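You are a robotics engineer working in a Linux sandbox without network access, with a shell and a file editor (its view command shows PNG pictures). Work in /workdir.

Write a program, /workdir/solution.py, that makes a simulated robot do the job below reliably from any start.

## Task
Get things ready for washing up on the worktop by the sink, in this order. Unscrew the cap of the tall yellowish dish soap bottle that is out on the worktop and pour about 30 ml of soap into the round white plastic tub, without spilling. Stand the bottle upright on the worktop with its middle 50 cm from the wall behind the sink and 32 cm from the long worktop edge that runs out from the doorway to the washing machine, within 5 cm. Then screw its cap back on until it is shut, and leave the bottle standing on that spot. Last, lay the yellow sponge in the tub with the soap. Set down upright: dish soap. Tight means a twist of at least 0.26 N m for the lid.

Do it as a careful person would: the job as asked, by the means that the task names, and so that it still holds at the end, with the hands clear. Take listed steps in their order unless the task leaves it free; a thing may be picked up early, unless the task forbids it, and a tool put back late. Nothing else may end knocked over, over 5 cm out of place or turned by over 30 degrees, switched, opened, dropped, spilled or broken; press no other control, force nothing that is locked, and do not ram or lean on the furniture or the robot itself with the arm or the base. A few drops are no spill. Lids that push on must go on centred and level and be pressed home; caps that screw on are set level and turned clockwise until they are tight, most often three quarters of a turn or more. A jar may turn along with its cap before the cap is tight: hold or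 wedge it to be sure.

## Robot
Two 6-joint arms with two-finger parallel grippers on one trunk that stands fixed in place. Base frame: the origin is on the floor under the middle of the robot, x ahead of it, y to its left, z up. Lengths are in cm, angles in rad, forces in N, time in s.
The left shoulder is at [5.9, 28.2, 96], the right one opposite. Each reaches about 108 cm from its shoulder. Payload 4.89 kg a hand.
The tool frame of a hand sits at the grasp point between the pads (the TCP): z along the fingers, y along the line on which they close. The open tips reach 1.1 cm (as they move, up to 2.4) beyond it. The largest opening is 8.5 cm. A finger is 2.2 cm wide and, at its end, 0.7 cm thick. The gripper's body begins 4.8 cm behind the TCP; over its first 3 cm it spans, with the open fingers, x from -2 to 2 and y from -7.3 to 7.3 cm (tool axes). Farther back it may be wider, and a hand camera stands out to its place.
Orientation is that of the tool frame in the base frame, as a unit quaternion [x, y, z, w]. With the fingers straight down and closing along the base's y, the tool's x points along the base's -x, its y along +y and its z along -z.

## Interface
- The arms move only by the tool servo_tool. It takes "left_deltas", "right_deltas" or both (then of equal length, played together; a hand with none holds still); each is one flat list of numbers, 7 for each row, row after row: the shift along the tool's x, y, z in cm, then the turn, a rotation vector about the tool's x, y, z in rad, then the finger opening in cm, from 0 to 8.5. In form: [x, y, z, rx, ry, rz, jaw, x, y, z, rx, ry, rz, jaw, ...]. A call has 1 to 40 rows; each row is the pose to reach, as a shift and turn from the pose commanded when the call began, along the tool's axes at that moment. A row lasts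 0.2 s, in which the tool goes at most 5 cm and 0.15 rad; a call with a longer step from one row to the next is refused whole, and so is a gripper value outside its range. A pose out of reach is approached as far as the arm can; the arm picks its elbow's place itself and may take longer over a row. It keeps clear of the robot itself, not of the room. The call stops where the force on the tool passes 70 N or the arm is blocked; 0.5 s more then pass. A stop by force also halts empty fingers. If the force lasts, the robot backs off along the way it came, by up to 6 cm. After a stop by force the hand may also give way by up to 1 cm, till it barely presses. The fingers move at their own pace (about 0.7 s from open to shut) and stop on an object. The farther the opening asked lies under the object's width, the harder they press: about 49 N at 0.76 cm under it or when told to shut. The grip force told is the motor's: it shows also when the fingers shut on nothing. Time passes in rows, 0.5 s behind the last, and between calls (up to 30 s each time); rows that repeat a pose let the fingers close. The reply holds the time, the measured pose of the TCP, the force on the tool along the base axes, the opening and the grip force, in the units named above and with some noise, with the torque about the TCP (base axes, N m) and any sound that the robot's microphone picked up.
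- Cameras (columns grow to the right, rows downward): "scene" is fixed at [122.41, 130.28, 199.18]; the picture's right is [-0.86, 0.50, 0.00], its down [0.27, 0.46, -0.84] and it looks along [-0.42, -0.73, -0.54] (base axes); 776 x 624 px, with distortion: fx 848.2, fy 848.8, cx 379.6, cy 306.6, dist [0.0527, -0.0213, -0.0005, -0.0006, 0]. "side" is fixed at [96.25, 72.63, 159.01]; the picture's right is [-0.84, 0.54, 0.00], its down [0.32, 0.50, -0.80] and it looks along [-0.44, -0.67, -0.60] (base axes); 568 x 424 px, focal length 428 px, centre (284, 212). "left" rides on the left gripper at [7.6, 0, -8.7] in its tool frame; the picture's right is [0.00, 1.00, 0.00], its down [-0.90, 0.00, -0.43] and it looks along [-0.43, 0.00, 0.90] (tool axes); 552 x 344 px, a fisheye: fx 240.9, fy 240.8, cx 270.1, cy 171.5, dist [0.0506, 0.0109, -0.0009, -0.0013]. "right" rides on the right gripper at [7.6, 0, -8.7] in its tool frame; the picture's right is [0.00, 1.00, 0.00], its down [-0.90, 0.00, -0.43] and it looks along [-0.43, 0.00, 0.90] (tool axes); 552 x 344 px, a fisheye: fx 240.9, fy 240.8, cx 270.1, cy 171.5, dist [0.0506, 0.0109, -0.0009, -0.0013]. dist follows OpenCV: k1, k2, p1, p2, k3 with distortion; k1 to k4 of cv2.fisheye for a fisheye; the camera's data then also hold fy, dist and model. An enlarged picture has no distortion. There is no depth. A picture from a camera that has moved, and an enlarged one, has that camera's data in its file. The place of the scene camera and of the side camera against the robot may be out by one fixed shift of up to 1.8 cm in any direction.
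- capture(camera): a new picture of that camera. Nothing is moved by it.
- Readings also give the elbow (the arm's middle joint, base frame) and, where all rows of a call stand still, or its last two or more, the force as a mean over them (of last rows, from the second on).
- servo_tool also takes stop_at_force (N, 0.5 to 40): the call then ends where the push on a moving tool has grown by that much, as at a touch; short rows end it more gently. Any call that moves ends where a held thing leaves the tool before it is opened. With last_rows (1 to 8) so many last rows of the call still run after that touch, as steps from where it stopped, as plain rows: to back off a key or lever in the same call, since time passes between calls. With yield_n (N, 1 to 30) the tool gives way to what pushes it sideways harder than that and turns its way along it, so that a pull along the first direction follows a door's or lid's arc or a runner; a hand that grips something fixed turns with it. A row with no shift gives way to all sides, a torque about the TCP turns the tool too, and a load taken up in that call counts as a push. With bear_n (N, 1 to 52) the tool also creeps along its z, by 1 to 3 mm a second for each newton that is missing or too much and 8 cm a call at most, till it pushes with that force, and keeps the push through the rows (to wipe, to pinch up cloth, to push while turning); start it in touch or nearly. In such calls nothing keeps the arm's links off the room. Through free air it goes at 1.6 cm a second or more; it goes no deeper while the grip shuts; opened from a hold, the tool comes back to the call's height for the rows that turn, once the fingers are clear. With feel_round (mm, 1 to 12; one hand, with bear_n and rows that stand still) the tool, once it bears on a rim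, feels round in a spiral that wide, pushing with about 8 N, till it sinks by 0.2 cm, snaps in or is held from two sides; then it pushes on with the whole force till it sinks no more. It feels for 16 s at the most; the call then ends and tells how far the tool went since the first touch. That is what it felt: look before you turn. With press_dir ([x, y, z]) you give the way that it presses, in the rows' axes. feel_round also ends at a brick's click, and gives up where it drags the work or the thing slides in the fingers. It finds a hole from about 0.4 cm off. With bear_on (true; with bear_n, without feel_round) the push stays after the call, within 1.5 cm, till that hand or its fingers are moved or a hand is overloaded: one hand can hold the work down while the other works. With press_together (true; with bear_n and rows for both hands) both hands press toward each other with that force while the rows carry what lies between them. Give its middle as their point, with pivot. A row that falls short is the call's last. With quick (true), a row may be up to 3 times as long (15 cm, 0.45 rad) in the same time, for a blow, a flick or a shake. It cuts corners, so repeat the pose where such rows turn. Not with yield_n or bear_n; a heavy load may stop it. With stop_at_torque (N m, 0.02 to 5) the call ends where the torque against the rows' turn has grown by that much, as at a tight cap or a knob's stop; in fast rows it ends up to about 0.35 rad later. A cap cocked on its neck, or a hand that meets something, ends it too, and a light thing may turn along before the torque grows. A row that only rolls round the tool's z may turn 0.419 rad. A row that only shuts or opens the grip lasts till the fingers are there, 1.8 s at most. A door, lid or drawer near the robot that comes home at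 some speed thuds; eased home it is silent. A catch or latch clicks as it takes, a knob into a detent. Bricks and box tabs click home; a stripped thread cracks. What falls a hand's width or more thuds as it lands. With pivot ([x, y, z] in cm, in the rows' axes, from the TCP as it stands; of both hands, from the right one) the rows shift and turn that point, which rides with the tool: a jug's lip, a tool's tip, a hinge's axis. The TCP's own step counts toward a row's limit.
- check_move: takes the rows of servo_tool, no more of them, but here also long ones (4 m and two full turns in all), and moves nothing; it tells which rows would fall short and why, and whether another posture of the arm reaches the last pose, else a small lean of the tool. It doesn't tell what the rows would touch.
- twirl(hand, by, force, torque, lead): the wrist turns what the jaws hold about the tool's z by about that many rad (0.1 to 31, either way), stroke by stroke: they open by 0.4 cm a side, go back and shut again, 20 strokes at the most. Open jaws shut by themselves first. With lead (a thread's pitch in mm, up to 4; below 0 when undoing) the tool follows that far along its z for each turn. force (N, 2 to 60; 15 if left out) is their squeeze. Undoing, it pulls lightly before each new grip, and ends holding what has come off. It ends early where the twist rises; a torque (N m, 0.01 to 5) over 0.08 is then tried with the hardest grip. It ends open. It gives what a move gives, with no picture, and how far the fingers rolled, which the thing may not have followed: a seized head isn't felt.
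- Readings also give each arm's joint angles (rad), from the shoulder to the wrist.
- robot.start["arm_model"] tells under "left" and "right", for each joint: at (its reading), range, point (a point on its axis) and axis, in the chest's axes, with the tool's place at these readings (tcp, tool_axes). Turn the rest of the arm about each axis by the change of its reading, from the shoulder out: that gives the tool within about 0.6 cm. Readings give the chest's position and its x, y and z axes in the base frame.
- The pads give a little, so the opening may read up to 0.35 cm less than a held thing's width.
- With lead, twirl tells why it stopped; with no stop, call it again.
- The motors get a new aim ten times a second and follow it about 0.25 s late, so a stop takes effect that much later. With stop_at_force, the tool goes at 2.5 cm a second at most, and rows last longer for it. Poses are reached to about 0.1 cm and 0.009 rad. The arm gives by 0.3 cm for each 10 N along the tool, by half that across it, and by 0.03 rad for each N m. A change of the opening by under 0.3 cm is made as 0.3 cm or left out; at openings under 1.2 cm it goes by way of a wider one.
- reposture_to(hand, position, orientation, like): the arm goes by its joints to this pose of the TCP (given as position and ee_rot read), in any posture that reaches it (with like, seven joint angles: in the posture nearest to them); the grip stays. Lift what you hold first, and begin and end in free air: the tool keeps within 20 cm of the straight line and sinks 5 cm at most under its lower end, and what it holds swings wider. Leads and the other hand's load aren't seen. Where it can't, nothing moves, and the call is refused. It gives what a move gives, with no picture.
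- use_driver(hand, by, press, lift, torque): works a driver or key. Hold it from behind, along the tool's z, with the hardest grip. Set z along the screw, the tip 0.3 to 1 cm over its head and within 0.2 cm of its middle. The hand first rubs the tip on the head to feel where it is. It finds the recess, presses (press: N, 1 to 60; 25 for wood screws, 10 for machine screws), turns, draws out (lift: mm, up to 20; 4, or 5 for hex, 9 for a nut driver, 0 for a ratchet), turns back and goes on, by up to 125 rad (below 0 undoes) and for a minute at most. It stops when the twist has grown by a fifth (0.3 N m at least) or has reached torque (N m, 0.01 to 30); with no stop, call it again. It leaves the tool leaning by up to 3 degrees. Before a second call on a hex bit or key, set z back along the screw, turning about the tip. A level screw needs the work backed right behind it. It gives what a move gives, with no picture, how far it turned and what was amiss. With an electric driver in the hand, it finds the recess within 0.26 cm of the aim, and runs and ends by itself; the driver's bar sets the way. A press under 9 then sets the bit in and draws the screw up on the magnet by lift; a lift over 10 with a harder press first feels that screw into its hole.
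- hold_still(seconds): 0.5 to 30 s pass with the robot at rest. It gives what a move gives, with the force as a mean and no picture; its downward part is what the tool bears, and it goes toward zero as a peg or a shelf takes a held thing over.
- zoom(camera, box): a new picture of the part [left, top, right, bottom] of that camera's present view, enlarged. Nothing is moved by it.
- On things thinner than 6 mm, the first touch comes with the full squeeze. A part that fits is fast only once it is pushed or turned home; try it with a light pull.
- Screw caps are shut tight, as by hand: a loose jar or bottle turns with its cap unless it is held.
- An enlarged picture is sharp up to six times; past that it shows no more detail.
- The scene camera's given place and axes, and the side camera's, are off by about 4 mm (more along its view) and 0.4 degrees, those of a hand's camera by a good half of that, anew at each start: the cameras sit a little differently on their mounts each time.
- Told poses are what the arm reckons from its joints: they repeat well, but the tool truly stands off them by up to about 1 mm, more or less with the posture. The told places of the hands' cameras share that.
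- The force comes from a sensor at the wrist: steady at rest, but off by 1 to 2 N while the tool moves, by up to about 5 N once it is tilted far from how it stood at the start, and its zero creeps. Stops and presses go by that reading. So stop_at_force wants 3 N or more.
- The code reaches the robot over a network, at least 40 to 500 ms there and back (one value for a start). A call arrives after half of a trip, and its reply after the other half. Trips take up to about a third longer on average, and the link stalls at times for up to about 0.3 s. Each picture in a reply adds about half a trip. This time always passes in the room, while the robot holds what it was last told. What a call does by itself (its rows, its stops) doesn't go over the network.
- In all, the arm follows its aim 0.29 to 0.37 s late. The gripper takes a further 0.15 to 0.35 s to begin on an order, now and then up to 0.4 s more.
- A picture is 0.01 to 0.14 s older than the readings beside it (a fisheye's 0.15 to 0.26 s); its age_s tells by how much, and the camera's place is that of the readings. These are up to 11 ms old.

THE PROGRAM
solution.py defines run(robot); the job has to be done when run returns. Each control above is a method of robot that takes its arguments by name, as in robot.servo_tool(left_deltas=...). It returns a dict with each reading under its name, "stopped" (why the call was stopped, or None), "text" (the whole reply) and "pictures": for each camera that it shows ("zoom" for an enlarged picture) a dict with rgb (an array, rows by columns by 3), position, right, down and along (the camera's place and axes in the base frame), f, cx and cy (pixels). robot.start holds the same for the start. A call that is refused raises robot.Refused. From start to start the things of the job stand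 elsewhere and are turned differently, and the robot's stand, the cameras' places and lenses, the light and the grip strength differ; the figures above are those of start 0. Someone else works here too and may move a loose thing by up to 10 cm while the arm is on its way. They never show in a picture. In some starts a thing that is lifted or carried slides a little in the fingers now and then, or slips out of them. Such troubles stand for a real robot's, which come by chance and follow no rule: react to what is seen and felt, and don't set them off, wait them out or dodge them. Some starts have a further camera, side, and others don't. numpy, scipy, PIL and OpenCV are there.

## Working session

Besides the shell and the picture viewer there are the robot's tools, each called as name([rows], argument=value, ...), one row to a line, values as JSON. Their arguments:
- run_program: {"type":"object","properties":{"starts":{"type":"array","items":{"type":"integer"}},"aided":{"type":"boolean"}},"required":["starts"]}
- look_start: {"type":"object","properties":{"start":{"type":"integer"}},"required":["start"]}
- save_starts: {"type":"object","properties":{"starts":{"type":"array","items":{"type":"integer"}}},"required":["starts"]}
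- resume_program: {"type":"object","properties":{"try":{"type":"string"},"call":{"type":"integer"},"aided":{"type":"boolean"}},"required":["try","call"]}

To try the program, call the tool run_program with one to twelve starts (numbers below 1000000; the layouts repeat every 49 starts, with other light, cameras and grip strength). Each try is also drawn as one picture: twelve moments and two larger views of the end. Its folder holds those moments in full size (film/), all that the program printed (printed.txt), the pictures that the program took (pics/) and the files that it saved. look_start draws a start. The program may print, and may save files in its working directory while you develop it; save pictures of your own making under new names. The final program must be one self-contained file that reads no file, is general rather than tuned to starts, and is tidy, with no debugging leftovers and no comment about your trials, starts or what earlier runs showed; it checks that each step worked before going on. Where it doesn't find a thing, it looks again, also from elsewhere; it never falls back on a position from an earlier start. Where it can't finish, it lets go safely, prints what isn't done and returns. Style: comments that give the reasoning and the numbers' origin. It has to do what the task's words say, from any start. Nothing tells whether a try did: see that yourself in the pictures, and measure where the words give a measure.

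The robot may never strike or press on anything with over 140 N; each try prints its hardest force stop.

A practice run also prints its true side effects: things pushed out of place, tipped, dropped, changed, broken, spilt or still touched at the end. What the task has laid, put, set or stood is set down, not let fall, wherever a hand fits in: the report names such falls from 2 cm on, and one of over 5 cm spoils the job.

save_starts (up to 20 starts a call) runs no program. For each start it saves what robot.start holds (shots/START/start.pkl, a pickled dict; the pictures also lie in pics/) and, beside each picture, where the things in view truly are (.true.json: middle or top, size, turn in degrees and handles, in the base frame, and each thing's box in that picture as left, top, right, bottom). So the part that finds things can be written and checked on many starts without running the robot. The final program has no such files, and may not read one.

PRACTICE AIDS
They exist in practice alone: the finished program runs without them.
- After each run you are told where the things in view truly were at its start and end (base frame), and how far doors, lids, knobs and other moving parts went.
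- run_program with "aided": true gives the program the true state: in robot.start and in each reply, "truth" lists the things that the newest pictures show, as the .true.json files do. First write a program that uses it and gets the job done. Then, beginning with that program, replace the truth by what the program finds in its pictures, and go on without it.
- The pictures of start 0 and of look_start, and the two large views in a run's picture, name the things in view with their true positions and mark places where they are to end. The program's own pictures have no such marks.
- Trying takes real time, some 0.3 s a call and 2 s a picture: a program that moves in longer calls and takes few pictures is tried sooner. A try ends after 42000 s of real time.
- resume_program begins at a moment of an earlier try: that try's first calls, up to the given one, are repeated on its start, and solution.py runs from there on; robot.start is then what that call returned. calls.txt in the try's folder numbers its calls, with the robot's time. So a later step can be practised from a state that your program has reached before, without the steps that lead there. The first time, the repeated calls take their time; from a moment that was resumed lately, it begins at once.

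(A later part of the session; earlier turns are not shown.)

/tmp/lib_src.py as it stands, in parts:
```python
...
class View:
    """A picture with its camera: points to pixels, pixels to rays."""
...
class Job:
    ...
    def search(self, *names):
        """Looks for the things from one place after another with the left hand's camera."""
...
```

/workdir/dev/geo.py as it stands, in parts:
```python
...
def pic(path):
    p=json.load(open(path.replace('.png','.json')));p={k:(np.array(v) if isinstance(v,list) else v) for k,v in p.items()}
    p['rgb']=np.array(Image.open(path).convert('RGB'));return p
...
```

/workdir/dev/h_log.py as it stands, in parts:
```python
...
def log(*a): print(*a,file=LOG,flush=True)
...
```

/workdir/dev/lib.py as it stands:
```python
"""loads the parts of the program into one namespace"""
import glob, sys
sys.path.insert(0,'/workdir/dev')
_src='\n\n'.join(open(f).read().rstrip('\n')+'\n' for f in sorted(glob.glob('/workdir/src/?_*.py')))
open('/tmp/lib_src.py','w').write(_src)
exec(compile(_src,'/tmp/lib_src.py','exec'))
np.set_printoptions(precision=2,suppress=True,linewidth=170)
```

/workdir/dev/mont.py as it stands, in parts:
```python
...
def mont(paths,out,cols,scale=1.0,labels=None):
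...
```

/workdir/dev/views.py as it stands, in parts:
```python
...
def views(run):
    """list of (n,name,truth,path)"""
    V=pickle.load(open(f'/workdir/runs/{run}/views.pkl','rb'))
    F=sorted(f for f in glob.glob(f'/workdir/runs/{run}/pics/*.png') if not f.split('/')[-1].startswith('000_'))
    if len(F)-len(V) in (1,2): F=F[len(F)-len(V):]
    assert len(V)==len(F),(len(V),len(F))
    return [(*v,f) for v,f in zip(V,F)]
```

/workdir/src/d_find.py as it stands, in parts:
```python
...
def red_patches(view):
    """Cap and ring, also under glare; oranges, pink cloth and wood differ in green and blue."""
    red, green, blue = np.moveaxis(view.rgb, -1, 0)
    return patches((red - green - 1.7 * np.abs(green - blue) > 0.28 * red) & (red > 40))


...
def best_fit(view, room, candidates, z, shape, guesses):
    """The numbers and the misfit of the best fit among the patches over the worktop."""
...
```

```bash
cd /workdir && for s in 110 118; do echo == $s; grep -n -B8 -A14 "left the tool" runs/027_start$s/log.txt | cut -c1-330; done; ls runs/027_start110 runs/027_start110/film
```

```text
== 110
92-   #62 129.7 |l [55.09, 40.24, 98.09] F[-0.3, 0.0, 0.3] T[0.02, -0.04, -0.02] w6.53 g0.0 
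93-   #63 note cap err [-0.29 -0.09  0.  ] [57.51 39.91 90.8 ] [0. 0. 1.]
94-#63 130s put_cap_down -> None
95-#63 130s unscrew -> None
96-   #64 134.6 |l [30.14, 37.98, 128.07] F[-0.3, -0.1, 0.4] T[0.01, -0.04, 0.0] w6.53 g0.0 
97-   ~dish soap now [68.7, 37.4, 102.5] -128.0 0
98-   #65 136.0 |r [68.59, 37.27, 103.84] F[0.0, -6.3, -4.0] T[0.29, -0.14, 0.52] w4.25 g40.9 
99-   ~dish soap now [66.7, 34.9, 101.0] -126.0 2
100:   #66 137.8 |l [30.13, 37.97, 128.07] F[-0.5, -0.2, 0.3] T[0.02, -0.07, 0.01] w6.53 g0.0 |r [66.13, 34.08, 106.46] F[0.0, -5.6, -0.8] T[0.37, -0.25, 0.48] w3.37 g2.9 ['stopped in row 5 (right hand): the held thing left the tool; the commanded pose is now the measured one']
101-#66 138s lift_bottle -> None
102-#66 138s plan_pour -> (array([66.1,  3.8, 97. ]), np.float64(0.5813638070162831))
103-   #67 142.5 |r [56.04, 10.07, 110.6] F[0.5, -5.6, -1.1] T[0.22, -0.16, 0.67] w3.26 g0.0 
104-#67 142s pour !! the bottle slipped out
105-   #68 144.2 |r [56.04, 10.06, 110.6] F[0.3, -5.5, -1.0] T[0.21, -0.15, 0.63] w8.53 g0.1 
106-   #69 146.4 |r [46.13, 3.5, 112.15] F[0.0, -6.2, -1.5] T[0.28, -0.21, 0.7] w8.53 g0.0 
107-   #70 149.3 |r [37.9, -12.01, 112.12] F[0.5, -5.1, -1.7] T[0.29, -0.21, 0.6] w8.53 g0.2 
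108-#70 149s let_go -> None
109-   #71 150.4 |l [30.04, 38.0, 127.98] F[-0.2, -0.1, 0.7] T[0.01, -0.03, -0.01] w6.53 g0.0 
110-#71 150s give_up -> None
111-   lid [57.8, 40.0, 90.8] 119.0 0 bottle [66.5, 35.0, 101.0] -128.0 0
== 118
92-   #62 130.8 |l [59.15, 52.1, 98.17] F[-0.8, -0.1, 0.5] T[0.02, -0.07, -0.02] w6.55 g0.0 
93-   #63 note cap err [-0.1   0.05  0.  ] [61.8  52.85 90.8 ] [0. 0. 1.]
94-#63 131s put_cap_down -> None
95-#63 131s unscrew -> None
96-   #64 136.2 |l [29.93, 38.1, 128.04] F[-0.2, -0.5, 0.4] T[0.08, -0.02, -0.01] w6.55 g0.0 
97-   ~dish soap now [62.6, 37.8, 102.5] 46.0 1
98-   #65 137.5 |r [62.6, 37.79, 103.87] F[-0.3, 0.1, -2.3] T[0.0, -0.1, -0.03] w4.23 g44.6 
99-   ~dish soap now [60.1, 35.3, 101.0] 46.0 0
100:   #66 139.3 |l [29.95, 38.1, 128.04] F[0.0, -0.3, 0.3] T[0.05, -0.01, -0.01] w6.53 g0.0 |r [59.71, 34.99, 106.46] F[-0.6, 0.0, 0.6] T[-0.03, -0.07, -0.08] w3.31 g0.1 ['stopped in row 5 (right hand): the held thing left the tool; the commanded pose is now the measured one']
101-#66 139s lift_bottle !! the bottle slipped out
102-#66 139s pour !! the bottle slipped out
103-   #67 141.5 |r [59.7, 34.99, 106.45] F[-0.8, 0.4, 0.2] T[-0.02, -0.08, -0.12] w8.53 g0.1 
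104-   #68 143.6 |r [51.12, 26.74, 108.07] F[-0.9, 0.4, 0.4] T[-0.03, -0.06, -0.11] w8.53 g0.0 
105-   #69 149.0 |r [38.12, -12.0, 112.01] F[-0.4, 0.2, 0.2] T[-0.01, -0.07, -0.05] w8.53 g0.1 
106-#69 149s let_go -> None
107-   #70 150.0 |l [29.96, 38.01, 128.05] F[0.4, -0.1, 0.7] T[0.03, 0.05, 0.0] w6.53 g0.1 
108-#70 150s give_up -> None
109-   lid [61.9, 52.8, 90.8] -55.0 0 bottle [60.1, 35.3, 101.0] 46.0 0
runs/027_start110:
calls.txt
film
film.png
log.txt
pics
printed.txt
solution.py
views.pkl

runs/027_start110/film:
00_0s.png
01_15s.png
02_28s.png
03_40s.png
04_55s.png
05_67s.png
06_79s.png
07_91s.png
08_108s.png
09_123s.png
10_138s.png
11_150s.png
```

```bash
cd /workdir && grep -n -B12 -A24 "left the tool" runs/027_start106/log.txt | cut -c1-300; cat dev/mock.py
```

```text
156-   #97 note cap err [ 0.08 -0.01  0.  ] [62.68 38.49 90.8 ] [0. 0. 1.]
157-#97 224s hover -> None
158-   #98 225.4 |l [60.04, 38.66, 98.28] F[-0.6, 0.6, 0.4] T[-0.04, -0.06, 0.01] w6.47 g0.0 
159-   #99 228.8 |l [62.18, 38.5, 92.67] F[-0.2, 1.0, 1.2] T[-0.1, 0.04, -0.01] w6.51 g0.0 
160-   #100 note cap err [0.05 0.02 0.  ] [62.65 38.52 90.8 ] [0. 0. 1.]
161-   #101 230.4 |l [62.14, 38.61, 92.66] F[-0.3, 0.6, 1.0] T[-0.03, 0.01, 0.01] w6.51 g0.1 
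162-   #102 232.5 |l [62.14, 38.61, 92.68] F[-0.6, 0.8, 0.6] T[-0.06, -0.07, 0.0] w3.11 g49.0 
163-#102 232s take_cap -> True
164-   ~lid now [62.6, 38.6, 93.8] -57.0 0
165-   #103 234.3 |l [62.14, 38.59, 95.69] F[-0.1, 0.3, -0.6] T[0.0, -0.05, 0.0] w3.11 g48.9 
166-#103 234s lift_cap -> None
167-#103 234s pick_cap -> (np.True_, np.float64(0.3490658503988659))
168:   #104 240.0 |l [67.37, 30.85, 117.95] F[-0.1, 0.6, 0.3] T[-0.04, 0.01, 0.0] w1.99 g0.1 |r [84.95, 5.65, 102.32] F[-0.4, -5.2, 0.4] T[0.06, 0.06, 0.63] w4.2 g39.9 ['heard: thud', 'stopped in row 25 (left hand): the held thing left the tool; the commanded pose is now the measured one']
169-#104 240s seat_cap !! the cap slipped out
170-   #105 242.0 |l [67.36, 30.86, 117.98] F[-0.2, 0.9, 0.2] T[-0.08, 0.0, -0.01] w6.54 g0.0 ['heard: thud, thud']
171-   #106 note cap NOT FOUND
172-   #107 245.7 |l [55.86, 13.54, 132.36] F[-0.4, 0.9, 0.4] T[-0.07, -0.03, -0.01] w6.54 g0.0 
173-   #108 note cap NOT FOUND
174-   #109 251.5 |l [53.01, 37.62, 126.23] F[0.5, 0.3, 0.6] T[0.02, 0.09, 0.02] w6.54 g0.0 
175-   #110 note cap NOT FOUND
176-   #111 256.4 |l [68.75, 8.67, 122.3] F[-0.5, 1.7, -0.3] T[-0.18, -0.07, -0.05] w6.54 g0.1 
177-   #112 note cap NOT FOUND
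178-   #113 260.4 |l [73.48, 34.69, 122.2] F[-0.2, 0.8, 0.2] T[-0.06, -0.03, 0.03] w6.54 g0.0 
179-   #114 note cap NOT FOUND
180-#114 260s search !! the cap is not in sight
181-   ~dish soap now [84.6, 5.5, 102.5] 29.0 0
182-   #115 262.2 |r [84.92, 5.61, 103.83] F[-0.7, -5.6, -2.0] T[0.08, 0.05, 0.65] w4.2 g40.6 
183-   ~dish soap now [80.9, 4.1, 105.1] 29.0 0
184-   #116 264.1 |r [81.22, 4.26, 106.38] F[-0.5, -5.4, -1.9] T[0.09, 0.08, 0.65] w4.2 g40.5 
185-#116 264s lift_bottle -> None
186-   #117 269.6 |l [30.01, 37.98, 128.0] F[-0.5, 0.7, 0.3] T[-0.08, -0.08, 0.01] w6.54 g0.2 
187-   ~dish soap now [62.7, 39.4, 104.0] 53.0 0
188-   #118 276.1 |r [62.95, 39.58, 105.26] F[-1.3, -6.1, -2.0] T[0.1, 0.04, 0.45] w4.2 g40.1 
189-      find_round -> [ 63.25  39.45 112.97] [0.4 0. ]
190-#119 276s see_bottle -> None
191-   #120 279.6 |r [62.69, 39.79, 104.97] F[-1.5, -6.2, -2.2] T[0.11, 0.02, 0.44] w4.2 g39.8 
192-   ~dish soap now [62.5, 39.6, 101.0] 53.0 0
"""kinematic mock: runs the job's planning with true places, no pictures"""
import sys; sys.path.insert(0,'/workdir/dev')
import lib; from lib import *
import geo, traceback, time
def stack(): return [f.name for f in traceback.extract_stack() if 'lib_src' in f.filename and f.name not in('play','call','move','shift')]
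class Mock:
    Refused=RuntimeError
    def __init__(s,i):
        s.start,s.th,s.o=geo.load(i);s.t=0
        s.P={h:(np.array(s.start[h+'_position']),Rotation.from_quat(s.start[h+'_ee_rot']).as_matrix()) for h in('left','right')}
        s.fl={'left':False,'right':False};s.w={'left':8.5,'right':8.5};s.gap=9;s.where=None;s.k=0;s.level=10.;s.notes=[]
    def rep(s,stopped=None):
        r={'stopped':stopped,'time':s.t}
        for h in s.P:
            j,ok,_=posture(h,[s.P[h]],s.fl[h])
            r.update({h+'_position':s.P[h][0],h+'_ee_rot':Rotation.from_matrix(s.P[h][1]).as_quat(),h+'_joint angles':np.insert(j[0],2,0),h+'_force':np.zeros(3),h+'_torque':np.zeros(3),h+'_grip_force':6,h+'_gripper_width':{2.0:3.15,3.3:4.22}.get(s.w[h],s.w[h])})
        return r
    def servo_tool(s,left_deltas=None,right_deltas=None,**k):
        h='left' if left_deltas else 'right';rows=np.reshape(left_deltas or right_deltas,(-1,7));p,R=s.P[h]
        ps=[(p+R@r[:3],R@Rotation.from_rotvec(r[3:6]).as_matrix()) for r in rows]
        for a,b in zip([(p,R)]+ps,ps):
            assert np.linalg.norm(a[0]-b[0])<=5 and Rotation.from_matrix(a[1].T@b[1]).magnitude()<=.15,'step'
        st=stack();stop=None
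        if 'lower' in st:
            fl={'stand_bottle':GRIP_Z,'carry_by_cap':113.05,'seat_cap':113.3}.get(st[-2],ps[-1][0][2]+(.7 if 'put_cap_down' in st else -1))
            ps=[q for q in ps if q[0][2]>fl] or ps[:1];stop='touch'
        hand=getattr(s.job,h);b,ok=hand.balls(ps)
        assert ok.all(),'reach'
        g=Room(s.o,0).clearance(b)
        if g<s.gap and st[-2:]!=['put_cap_down','lower'] and not(g>-1.3 and ('take_cap' in st or 'cap' in st[-1] or 'put_cap_down' in st)): s.gap=g;s.where=st[:4]
        s.P[h]=ps[-1];s.w[h]=rows[-1,6];s.t+=.2*len(rows)+.8
        if 'stop_at_torque' in k:
            s.k+=1;stop='torque' if s.k>3 else None
        return s.rep(stop)
    def hold_still(s,seconds): s.t+=seconds;return s.rep()
    def reposture_to(s,hand,position,orientation,like):
        s.P[hand]=(np.array(position),Rotation.from_quat(orientation).as_matrix());s.fl[hand]=like[5]<0;return s.rep()
def make(i,jit=0,seed=0):
    m=Mock(i);j=Job(m);m.job=j;rng=np.random.default_rng(seed*100+i)
    m.true={'bottle':at(m.th['dish soap']['centre'],CAP_Z),'tub':at(m.th['food tub']['centre'],97),'sponge':np.array(m.th['sponge']['centre'])}
    m.turns={'bottle':rad(m.th['dish soap']['yaw']),'sponge':rad(90),'tub':UP,'cap':UP};m.moved=''
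    if jit:
        room=Room(m.o,0);m.turns['bottle']=rng.uniform(0,np.pi)
        for _ in range(1000):
            n=rng.choice(list(m.true));p=m.true[n]+heading(rng.uniform(0,7))*rng.uniform(3,jit);r={'bottle':3.7,'tub':6,'sponge':4.5}[n]
            if room.local(p)[0]>r and room.fixture_gaps(at(p,91)[None])[0]>r+.5 and all(apart(p,q)>13 for k,q in m.true.items() if k!=n): break
        m.true[n]=p;m.moved=n
    def note(name,view):
        j.room.things[name]=m.true[name].copy();j.room.turns[name]=m.turns[name];return True
    j.note=note;j.confirm=lambda n,h:note(n,None)
    lib.find_corner=lambda v:(m.o,0.)
    lib.find_round=lambda v,p,e:(e,np.eye(3))
    lib.find_soap=lambda *a:m.level
    class V:
        def on_level(s,p,z): return np.tile(j.room.things['tub'],(400,1))
    lib.yellow_patches=lambda v:[0]
    lib.find_held_sponge=lambda *a:None
    for h in(j.left,j.right): h.look=lambda *a:V()
    def after(name,g):
        f=getattr(j,name)
        def w(*a):
            r=f(*a);g(r,*a);return r
        setattr(j,name,w)
    def cb(r,b,a,place): m.true['bottle']=at(place,CAP_Z);m.turns['bottle']+=a-b;m.carries+=1
    m.carries=0;after('carry_by_cap',cb)
    def dip(r,az,rows): m.level+=2*(rows+1.8)/20.7
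    after('dip',dip)
    def sb(r,*a): m.true['bottle']=j.room.things['bottle']
    after('stand_bottle',sb)
    rel=j.left.release
    def release(jaw):
        if j.left.holds=='cap': m.true['cap']=at(backed(j.left.pose,-1.65)[0],90.8)
        rel(jaw)
    j.left.release=release
    return m,j
def whole(j):
    j.survey();j.unscrew();j.pour();j.stand_at_goal();j.shut();j.lay_sponge();j.finish()
if __name__=='__main__':
    a=list(map(int,sys.argv[1:]))
    for i in range(*a[:3]):
        m,j=make(i,*a[3:]);t=time.time()
        try:
            whole(j);e=''
        except Exception as x: e=repr(x)+str([f.name for f in traceback.extract_tb(x.__traceback__)][2:])
        print(i,m.moved,m.o[:2],'b',(m.true['bottle']-m.o)[:2],'t',(m.true['tub']-m.o)[:2],m.carries,round(m.gap,1),m.where,round(m.t),round(time.time()-t,1),e,flush=True)
```

```bash
cd /workdir && for d in runs/015* runs/019* runs/027*; do [ -f $d/log.txt ] || continue; echo -n "$d: "; python3 - $d <<'E'
import sys,re
L=open(sys.argv[1]+'/log.txt').read().split('\n')
out=[];seen=set()
for i,l in enumerate(L):
    if 'take_cap -> True' in l: seen.add('dish soap');seen.add('lid')
    if 'hand_for_sponge' in l: seen.add('sponge')
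    m=re.search(r'~(.*) now (.*)',l)
    if m and m[1] not in seen: out.append(m[1]+m[2])
print(out)
E
done; cat runs/027_start106/printed.txt | tail -20
```

```text
runs/015_start0: ['sponge[65.0, -23.5, 94.4] None None', 'sponge[64.0, 3.1, 100.7] None None', 'sponge[64.0, 3.3, 98.8] None None', 'food tub[63.9, 2.7, 93.5] -30.0 0', 'sponge[64.0, 2.5, 94.0] None None', 'sponge[63.9, 2.6, 94.7] None None']
runs/015_start18: ['sponge[64.8, -33.6, 94.4] None None', 'sponge[63.0, -2.4, 101.0] None None', 'sponge[63.1, -1.9, 99.0] None None', 'food tub[63.1, -2.2, 93.5] 134.0 0', 'sponge[63.1, -2.2, 93.8] None None', 'sponge[63.1, -2.3, 94.4] None None', 'sponge[63.1, -2.2, 93.8] None None']
runs/015_start2: ['sponge[70.3, -33.8, 94.4] None None', 'sponge[85.4, -12.2, 101.5] None None', 'sponge[85.4, -12.3, 99.4] None None', 'food tub[85.3, -12.7, 93.5] -88.0 0', 'sponge[85.6, -12.5, 94.3] None None', 'sponge[85.6, -12.1, 94.8] None None', 'sponge[85.6, -12.2, 94.0] None None']
runs/015_start26: []
runs/015_start6: ['sponge[65.1, -33.7, 94.4] None None', 'sponge[59.8, 0.9, 101.1] None None', 'sponge[59.8, 0.9, 99.0] None None', 'food tub[59.8, 0.6, 93.5] 147.0 0', 'sponge[59.8, 0.6, 93.9] None None', 'sponge[59.8, 0.6, 94.6] None None', 'sponge[59.9, 0.6, 93.9] None None']
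runs/015_start9: ['sponge[59.8, -28.5, 94.3] None None', 'sponge[58.8, -8.3, 101.0] None None', 'sponge[58.8, -7.8, 99.0] None None', 'food tub[58.8, -8.1, 93.5] 114.0 0', 'sponge[58.9, -8.1, 94.1] None None', 'sponge[58.8, -8.2, 94.9] None None', 'sponge[58.9, -8.2, 94.0] None None']
runs/019_start1: ['food tub[69.7, -11.1, 93.5] -91.0 0']
runs/019_start11: []
runs/019_start15: []
runs/019_start23: []
runs/019_start24: []
runs/019_start26: []
runs/019_start31: []
runs/019_start51: []
runs/027_start101: []
runs/027_start102: []
runs/027_start103: []
runs/027_start105: []
runs/027_start106: []
runs/027_start108: []
runs/027_start110: []
runs/027_start111: []
runs/027_start112: []
runs/027_start114: []
runs/027_start115: []
runs/027_start118: []
Stopped, since there is no room to take the cap. Not done: screw the cap on, lay the sponge in the tub, check the bottle's spot
```

```bash
cd /workdir && sed -n '192,260p' runs/027_start106/log.txt | cut -c1-200 | grep -v "^   #.*|"; cat dev/lib.py dev/views.py dev/mont.py
```

```text
   ~dish soap now [62.5, 39.6, 101.0] 53.0 0
#124 288s grip_bottle -> True
#124 288s stand_bottle -> None
   #125 note cap NOT FOUND
   #127 note cap NOT FOUND
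   #129 note cap NOT FOUND
   #131 note cap NOT FOUND
   #133 note cap NOT FOUND
   #135 note cap NOT FOUND
   #137 note cap NOT FOUND
#137 321s search !! the cap is not in sight
   ~dish soap now [62.8, 39.5, 102.5] 53.0 0
   ~dish soap now [60.0, 36.7, 105.1] 53.0 0
#139 326s lift_bottle -> None
   ~dish soap now [70.8, -8.5, 106.4] 26.0 0
   ~dish soap now [70.9, -8.5, 104.0] 26.0 1
      find_round -> [ 71.47  -8.6  113.01] [ 0.9 -0. ]
#143 346s see_bottle -> None
   ~dish soap now [70.5, -8.2, 101.0] 26.0 1
#148 357s grip_bottle -> True
#148 357s stand_bottle -> None
   #149 note cap NOT FOUND
   #151 note cap NOT FOUND
   #153 note cap NOT FOUND
   #155 note cap NOT FOUND
   #157 note cap err [  2.96 -70.96  -2.2 ] [ 65.56 -32.36  91.6 ] [-1.    0.08  0.  ]
   #158 note cap err [  3.17 -70.59  -2.2 ] [ 65.77 -31.99  91.6 ] [-0.93  0.37 -0.  ]
#158 375s search -> None
#158 375s reach_cap !! there is no room to take the cap
#158 375s recover_cap !! there is no room to take the cap
#158 375s shut !! there is no room to take the cap
#161 386s let_go -> None
#162 391s give_up -> None
   lid [62.6, 38.6, 93.8] -57.0 0 bottle [70.7, -8.3, 101.0] 26.0 0
"""loads the parts of the program into one namespace"""
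import glob, sys
sys.path.insert(0,'/workdir/dev')
_src='\n\n'.join(open(f).read().rstrip('\n')+'\n' for f in sorted(glob.glob('/workdir/src/?_*.py')))
open('/tmp/lib_src.py','w').write(_src)
exec(compile(_src,'/tmp/lib_src.py','exec'))
np.set_printoptions(precision=2,suppress=True,linewidth=170)
import pickle, glob, numpy as np
from geo import pic
def views(run):
    """list of (n,name,truth,path)"""
    V=pickle.load(open(f'/workdir/runs/{run}/views.pkl','rb'))
    F=sorted(f for f in glob.glob(f'/workdir/runs/{run}/pics/*.png') if not f.split('/')[-1].startswith('000_'))
    if len(F)-len(V) in (1,2): F=F[len(F)-len(V):]
    assert len(V)==len(F),(len(V),len(F))
    return [(*v,f) for v,f in zip(V,F)]
import sys
from PIL import Image, ImageDraw
def mont(paths,out,cols,scale=1.0,labels=None):
    ims=[Image.open(p).convert('RGB') if isinstance(p,str) else Image.fromarray(p) for p in paths]
    w=max(i.width for i in ims);h=max(i.height for i in ims)
    w=int(w*scale);h=int(h*scale)
    rows=(len(ims)+cols-1)//cols
    M=Image.new('RGB',(w*cols,h*rows))
    for k,i in enumerate(ims):
        i=i.resize((int(i.width*scale),int(i.height*scale)),Image.LANCZOS)
        ImageDraw.Draw(i).text((4,4),str(labels[k]) if labels else (paths[k][-40:] if isinstance(paths[k],str) else str(k)),fill=(255,0,255))
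        M.paste(i,((k%cols)*w,(k//cols)*h))
    M.save(out)
if __name__=='__main__':
    mont(sys.argv[4:],sys.argv[1],int(sys.argv[2]),float(sys.argv[3]))
```

```bash
cd /workdir && python3 - <<'E'
import sys;sys.path.insert(0,'dev')
from views import *;from mont import mont
V=views('027_start106')
S=[v for v in V if v[0] in (106,108,157,158)]
mont([v[3] for v in S],'/tmp/a.png',2,1.0,[v[0] for v in S])
E
```

```text
(no output)
```

View /tmp/a.png

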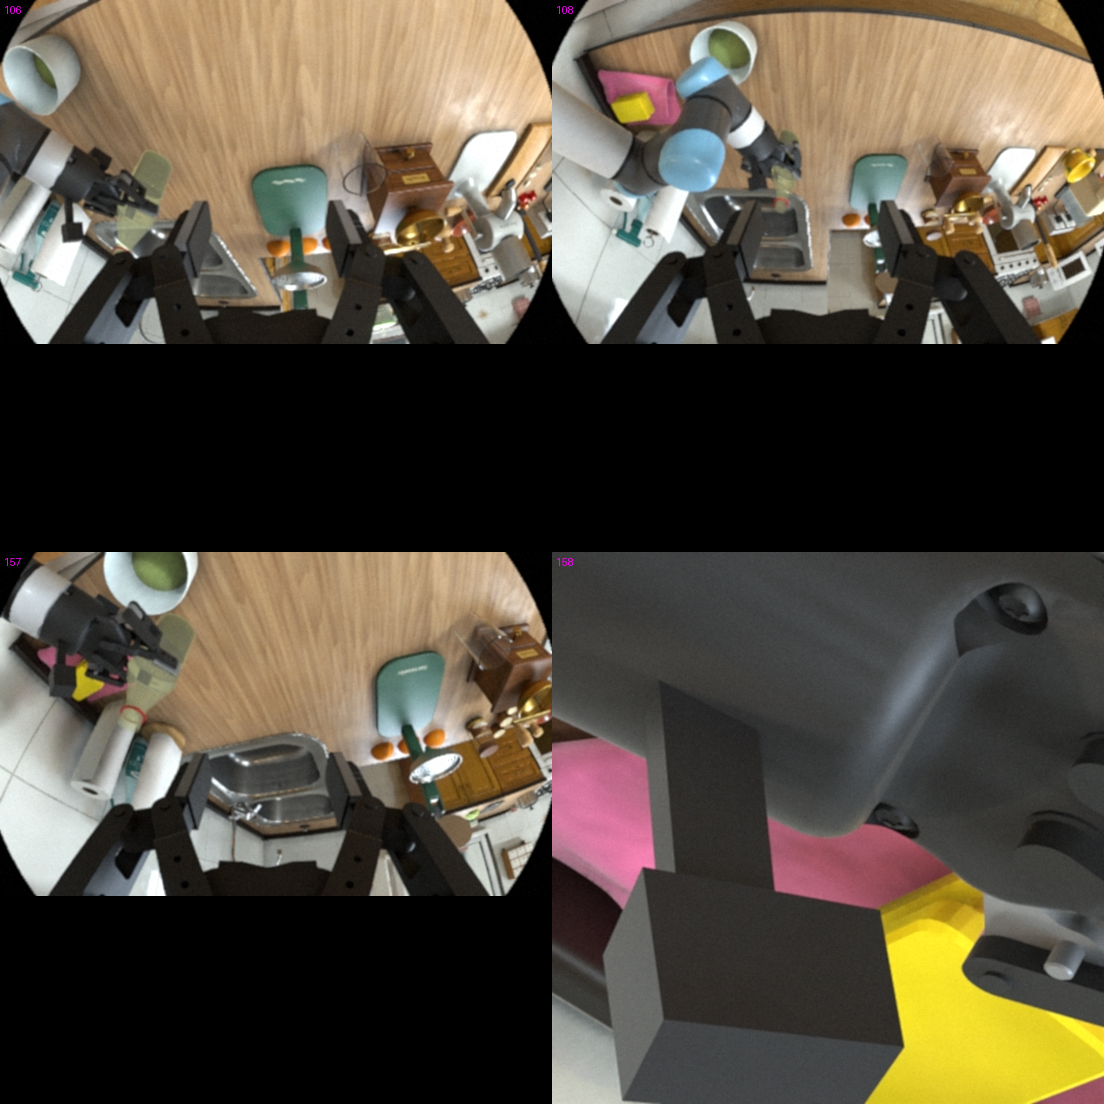

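```bash
cd /workdir && cat dev/geo.py | head -40; cat dev/t_cap.py; python3 - <<'E'
import sys;sys.path.insert(0,'dev')
from lib import *
from views import *
import os
res=[]
for d in sorted(glob.glob('runs/027*')+glob.glob('runs/019*')):
    run=os.path.basename(d)
    try: V=views(run)
    except Exception as e: print(run,e);continue
    L=open(d+'/log.txt').read()
    import re
    ns=[int(x) for x in re.findall(r'#(\d+) note cap err',L)]
    o=[]
    for n,name,t,f in V:
        if n in ns:
            v=View(pic(f));P=red_patches(v)
            p=P[0];c=np.median(v.rgb[p[:,1],p[:,0]],axis=0)
            hull=cv2.contourArea(cv2.convexHull(p.astype(np.float32)))
            o.append((n,c.round(),round((c[2]-c[1])/c[0],2),round(len(p)/hull,2)))
    print(run,o[0],o[-1])
E
```

```text
import pickle, json, numpy as np, cv2
def load(i):
    s=pickle.load(open(f'/workdir/shots/{i}/start.pkl','rb'))
    th={}
    for c in s['pictures']:
        for t in json.load(open(f'/workdir/shots/{i}/pics/000_{c}.true.json'))['things']: th[t['name']]=t
    W=np.array(th['sink side worktop']['top'][:2]); o=np.r_[W-[26,41],0]
    return s,th,o
def K(p): return np.array([[p['f'],0,p['cx']],[0,p.get('fy',p['f']),p['cy']],[0,0,1.]])
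def Rm(p): return np.array([p['right'],p['down'],p['along']],float)
def rays(p,uv):
    uv=np.asarray(uv,float).reshape(-1,1,2)
    if p.get('model')=='fisheye': n=cv2.fisheye.undistortPoints(uv,K(p),np.array(p['dist'],float))
    elif 'dist' in p: n=cv2.undistortPoints(uv,K(p),np.array(p['dist'],float))
    else: n=cv2.undistortPoints(uv,K(p),None)
    d=np.c_[n.reshape(-1,2),np.ones(len(uv))]@Rm(p)
    return d/np.linalg.norm(d,axis=1,keepdims=True)
def proj(p,X):
    c=(np.asarray(X,float).reshape(-1,3)-p['position'])@Rm(p).T
    if p.get('model')=='fisheye':
        r=np.hypot(c[:,0],c[:,1]);th=np.arctan2(r,c[:,2]);k=p['dist']
        d=th*(1+k[0]*th**2+k[1]*th**4+k[2]*th**6+k[3]*th**8)/np.maximum(r,1e-9)
        return np.c_[p['cx']+p['f']*d*c[:,0],p['cy']+p['fy']*d*c[:,1]]
    return cv2.projectPoints(c,np.zeros(3),np.zeros(3),K(p),np.array(p.get('dist',[0]*5),float))[0].reshape(-1,2)
def tri(obs):
    A=np.zeros((3,3));b=np.zeros(3);L=[]
    for i,cam,uv in obs:
        s,th,o=load(i);p=s['pictures'][cam];d=rays(p,uv)[0];M=np.eye(3)-np.outer(d,d);A+=M;b+=M@(p['position']-o);L.append((M,p['position']-o))
    X=np.linalg.solve(A,b)
    return np.round(X,1),[round(float(np.linalg.norm(M@(X-c))),1) for M,c in L]
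def onz(i,cam,uv,z):
    s,th,o=load(i);p=s['pictures'][cam];d=rays(p,uv)[0]
    return np.round(p['position']+d*(z-p['position'][2])/d[2]-o,1)
from PIL import Image
def pic(path):
    p=json.load(open(path.replace('.png','.json')));p={k:(np.array(v) if isinstance(v,list) else v) for k,v in p.items()}
    p['rgb']=np.array(Image.open(path).convert('RGB'));return p
def ell(c,a,b,yaw,z,n=90):
    t=np.linspace(0,2*np.pi,n);y=np.radians(yaw)
    return np.c_[c[0]+a*np.cos(t)*np.cos(y)-b*np.sin(t)*np.sin(y),c[1]+a*np.cos(t)*np.sin(y)+b*np.sin(t)*np.cos(y),np.full(n,z)]
"""cap/ring fits on the seat pictures of runs"""
import sys; sys.path.insert(0,'/workdir/dev')
import lib; from lib import *; from views import views; from mont import mont; from geo import pic; import re,glob
def seatviews(run):
    out=[];V={v[0]:v for v in views(run)}
    log=open(f'/workdir/runs/{run}/log.txt').read().split('\n');last=None
    for k,l in enumerate(log):
        m=re.match(r'   #(\d+) \S+ \|l \[(.*?)\]',l)
        if m and 'find_round' in log[k+1] and 'find_round' in log[k+2]:
            v=V[int(m[1])+1];out.append((v,np.array(m[2].split(','),float)))
    return out
if __name__=='__main__':
  ims=[];ls=[]
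  for run in sys.argv[1:]:
    for (n,_,T,f),tcp in seatviews(run)[:4]:
        p=pic(f);v=View(p);true=np.array(T['lid']['centre']);ring=at(T['dish soap']['centre'],RING_Z)
        exp=np.array([true[0],true[1],tcp[2]-1.55])
        S=[];fe=lib.fit_edges
        def spy(*a):
            r=fe(*a);S.append(r);return r
        lib.fit_edges=spy
        c=find_round(v,CAP,exp);lib.fit_edges=fe;r=find_round(v,RING,ring)
        print(run,n,[round(float(s[0]),2) for s in S],'cap',c and (c[0]-true,np.degrees(c[1][:2,2])),'ring',r and r[0]-ring,'rel',c and r and (c[0]-true-r[0]+ring))
        im=p['rgb'].copy()
        for s,col in zip(S,[(0,255,255),(0,255,0),(255,255,0),(255,255,255)]):
            cv2.polylines(im,[cv2.convexHull(v.pixels(round_part(s[1],CAP[0])).astype(np.int32))],True,col,1)
        ims.append(im);ls.append(f'{run} {n}')
  mont(ims[-8:],'/tmp/m.png',4,0.7,ls[-8:])
019_start1 (63, array([163.,  62.,  69.], dtype=float32), np.float32(0.04), 1.0) (109, array([139.,  39.,  34.], dtype=float32), np.float32(-0.03), 0.75)
019_start11 (67, array([149.,  48.,  50.], dtype=float32), np.float32(0.02), 1.0) (122, array([134.,  43.,  43.], dtype=float32), np.float32(0.0), 0.98)
019_start15 (49, array([129.,  51.,  55.], dtype=float32), np.float32(0.03), 1.0) (95, array([87., 32., 30.], dtype=float32), np.float32(-0.02), 0.99)
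019_start23 (63, array([170.,  39.,  38.], dtype=float32), np.float32(-0.01), 1.0) (109, array([139.,  36.,  34.], dtype=float32), np.float32(-0.01), 0.99)
019_start24 (67, array([132.,  53.,  59.], dtype=float32), np.float32(0.05), 1.0) (113, array([123.,  34.,  33.], dtype=float32), np.float32(-0.01), 0.77)
019_start26 (49, array([141.,  56.,  65.], dtype=float32), np.float32(0.06), 1.0) (86, array([119.,  29.,  25.], dtype=float32), np.float32(-0.03), 0.74)
019_start31 (63, array([131.,  51.,  55.], dtype=float32), np.float32(0.04), 1.0) (109, array([115.,  40.,  38.], dtype=float32), np.float32(-0.02), 0.9)
019_start51 (63, array([170.,  66.,  71.], dtype=float32), np.float32(0.03), 1.0) (118, array([138.,  40.,  38.], dtype=float32), np.float32(-0.02), 0.91)
027_start101 (67, array([170.,  55.,  57.], dtype=float32), np.float32(0.02), 1.0) (104, array([148.,  49.,  48.], dtype=float32), np.float32(-0.0), 0.98)
027_start102 (67, array([186.,  71.,  76.], dtype=float32), np.float32(0.02), 1.0) (104, array([158.,  45.,  41.], dtype=float32), np.float32(-0.02), 0.91)
027_start103 (63, array([162.,  49.,  52.], dtype=float32), np.float32(0.02), 1.0) (100, array([132.,  42.,  40.], dtype=float32), np.float32(-0.01), 0.97)
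027_start105 (63, array([186.,  57.,  58.], dtype=float32), np.float32(0.01), 1.0) (100, array([151.,  46.,  43.], dtype=float32), np.float32(-0.02), 0.98)
027_start106 (63, array([169.,  62.,  67.], dtype=float32), np.float32(0.03), 1.0) (158, array([157.,  81.,  94.], dtype=float32), np.float32(0.08), 0.91)
027_start108 (63, array([157.,  55.,  59.], dtype=float32), np.float32(0.03), 1.0) (100, array([130.,  38.,  33.], dtype=float32), np.float32(-0.04), 0.9)
027_start110 (63, array([183.,  68.,  74.], dtype=float32), np.float32(0.04), 1.0) (63, array([183.,  68.,  74.], dtype=float32), np.float32(0.04), 1.0)
027_start111 (63, array([119.,  45.,  52.], dtype=float32), np.float32(0.06), 1.0) (101, array([97., 27., 25.], dtype=float32), np.float32(-0.03), 0.86)
027_start112 (63, array([166.,  60.,  65.], dtype=float32), np.float32(0.03), 1.0) (100, array([150.,  45.,  42.], dtype=float32), np.float32(-0.02), 0.9)
027_start114 (63, array([131.,  59.,  67.], dtype=float32), np.float32(0.06), 1.0) (100, array([99., 27., 23.], dtype=float32), np.float32(-0.04), 0.62)
027_start115 (67, array([144.,  45.,  48.], dtype=float32), np.float32(0.02), 1.0) (104, array([119.,  37.,  38.], dtype=float32), np.float32(0.0), 0.98)
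027_start118 (63, array([149.,  62.,  70.], dtype=float32), np.float32(0.06), 1.0) (63, array([149.,  62.,  70.], dtype=float32), np.float32(0.06), 1.0)
```

```bash
cd /workdir && python3 - <<'E'
import sys;sys.path.insert(0,'dev')
from lib import *
from views import *
import os,re
class R:
    def in_work_area(s,p): return True
for d in sorted(glob.glob('runs/02[0-6]*')+glob.glob('runs/027_start10[1-6]')):
    run=os.path.basename(d)
    try: V=views(run);L=open(d+'/log.txt').read()
    except Exception as e: print(run,e);continue
    ns=[int(x) for x in re.findall(r'#(\d+) note cap err',L)]
    o=[]
    for n,name,t,f in V:
        if n in ns:
            v=View(pic(f));P=red_patches(v)
            a=best_fit(v,R(),P,91,flat_cap,[()])[1];b=best_fit(v,R(),P,91,rolling_cap,[(0,),(1,),(2,)])[1]
            o.append(f'{name[0]}{min(a,b):.2f}')
    print(run,' '.join(o))
E
```

```text
020_start26 
021_start26 z0.01 z0.01 z0.02 z0.01 z0.02 z0.02 z0.01 z0.01 z0.02 z0.01 z0.01 z0.02 z0.02 z0.02 z0.02 z0.02 z0.01 z0.02 z0.02 z0.03 z0.03 z0.03 z0.01
022_start15 z0.01 z0.01 z0.01 z0.01 z0.00 z0.01 z0.01 z0.03 z0.01 z0.02 z0.03 z0.02 z0.04 z0.01 z0.02 z0.01 z0.01 z0.01 z0.01 z0.01 z0.01 z0.01
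023_start26 [Errno 2] No such file or directory: '/workdir/runs/023_start26/views.pkl'
024_start15 c0.18 z0.01
025_start26 z0.01 z0.02 z0.02 z0.01 z0.01 z0.01 z0.01 z0.01 z0.02 z0.01 z0.01 z0.01 z0.01 c0.08 z0.01 z0.02 z0.04 z0.01 z0.00 z0.02 z0.01 z0.02 z0.02 z0.01 z0.01 c0.02 z0.01 z0.01 z0.01 c0.07 z0.02 z0.02 z0.04 z0.01 z0.01 z0.05 z0.02 z0.03 z0.02 z0.02 z0.01 z0.01 c0.23
026_start15 z0.03 z0.01 z0.01 z0.01 z0.01 z0.01 z0.01 z0.03 z0.03 z0.01 z0.02 z0.01 z0.02 c0.06 z0.01 z0.01 z0.01 c0.04 z0.01 z0.01 z0.01 c0.07 z0.01 z0.02 z0.01 z0.01 z0.01 z0.04 z0.01 z0.02 z0.01 z0.01 z0.01 z0.02 c0.19 z0.07 z0.03 z0.03 z0.03 z0.03 z0.03
027_start101 z0.01 z0.01 z0.02
027_start102 z0.04 z0.04 z0.08
027_start103 z0.03 z0.03 z0.04
027_start105 z0.05 z0.04 z0.08
027_start106 z0.06 z0.05 z0.11 c0.14 z0.23
```

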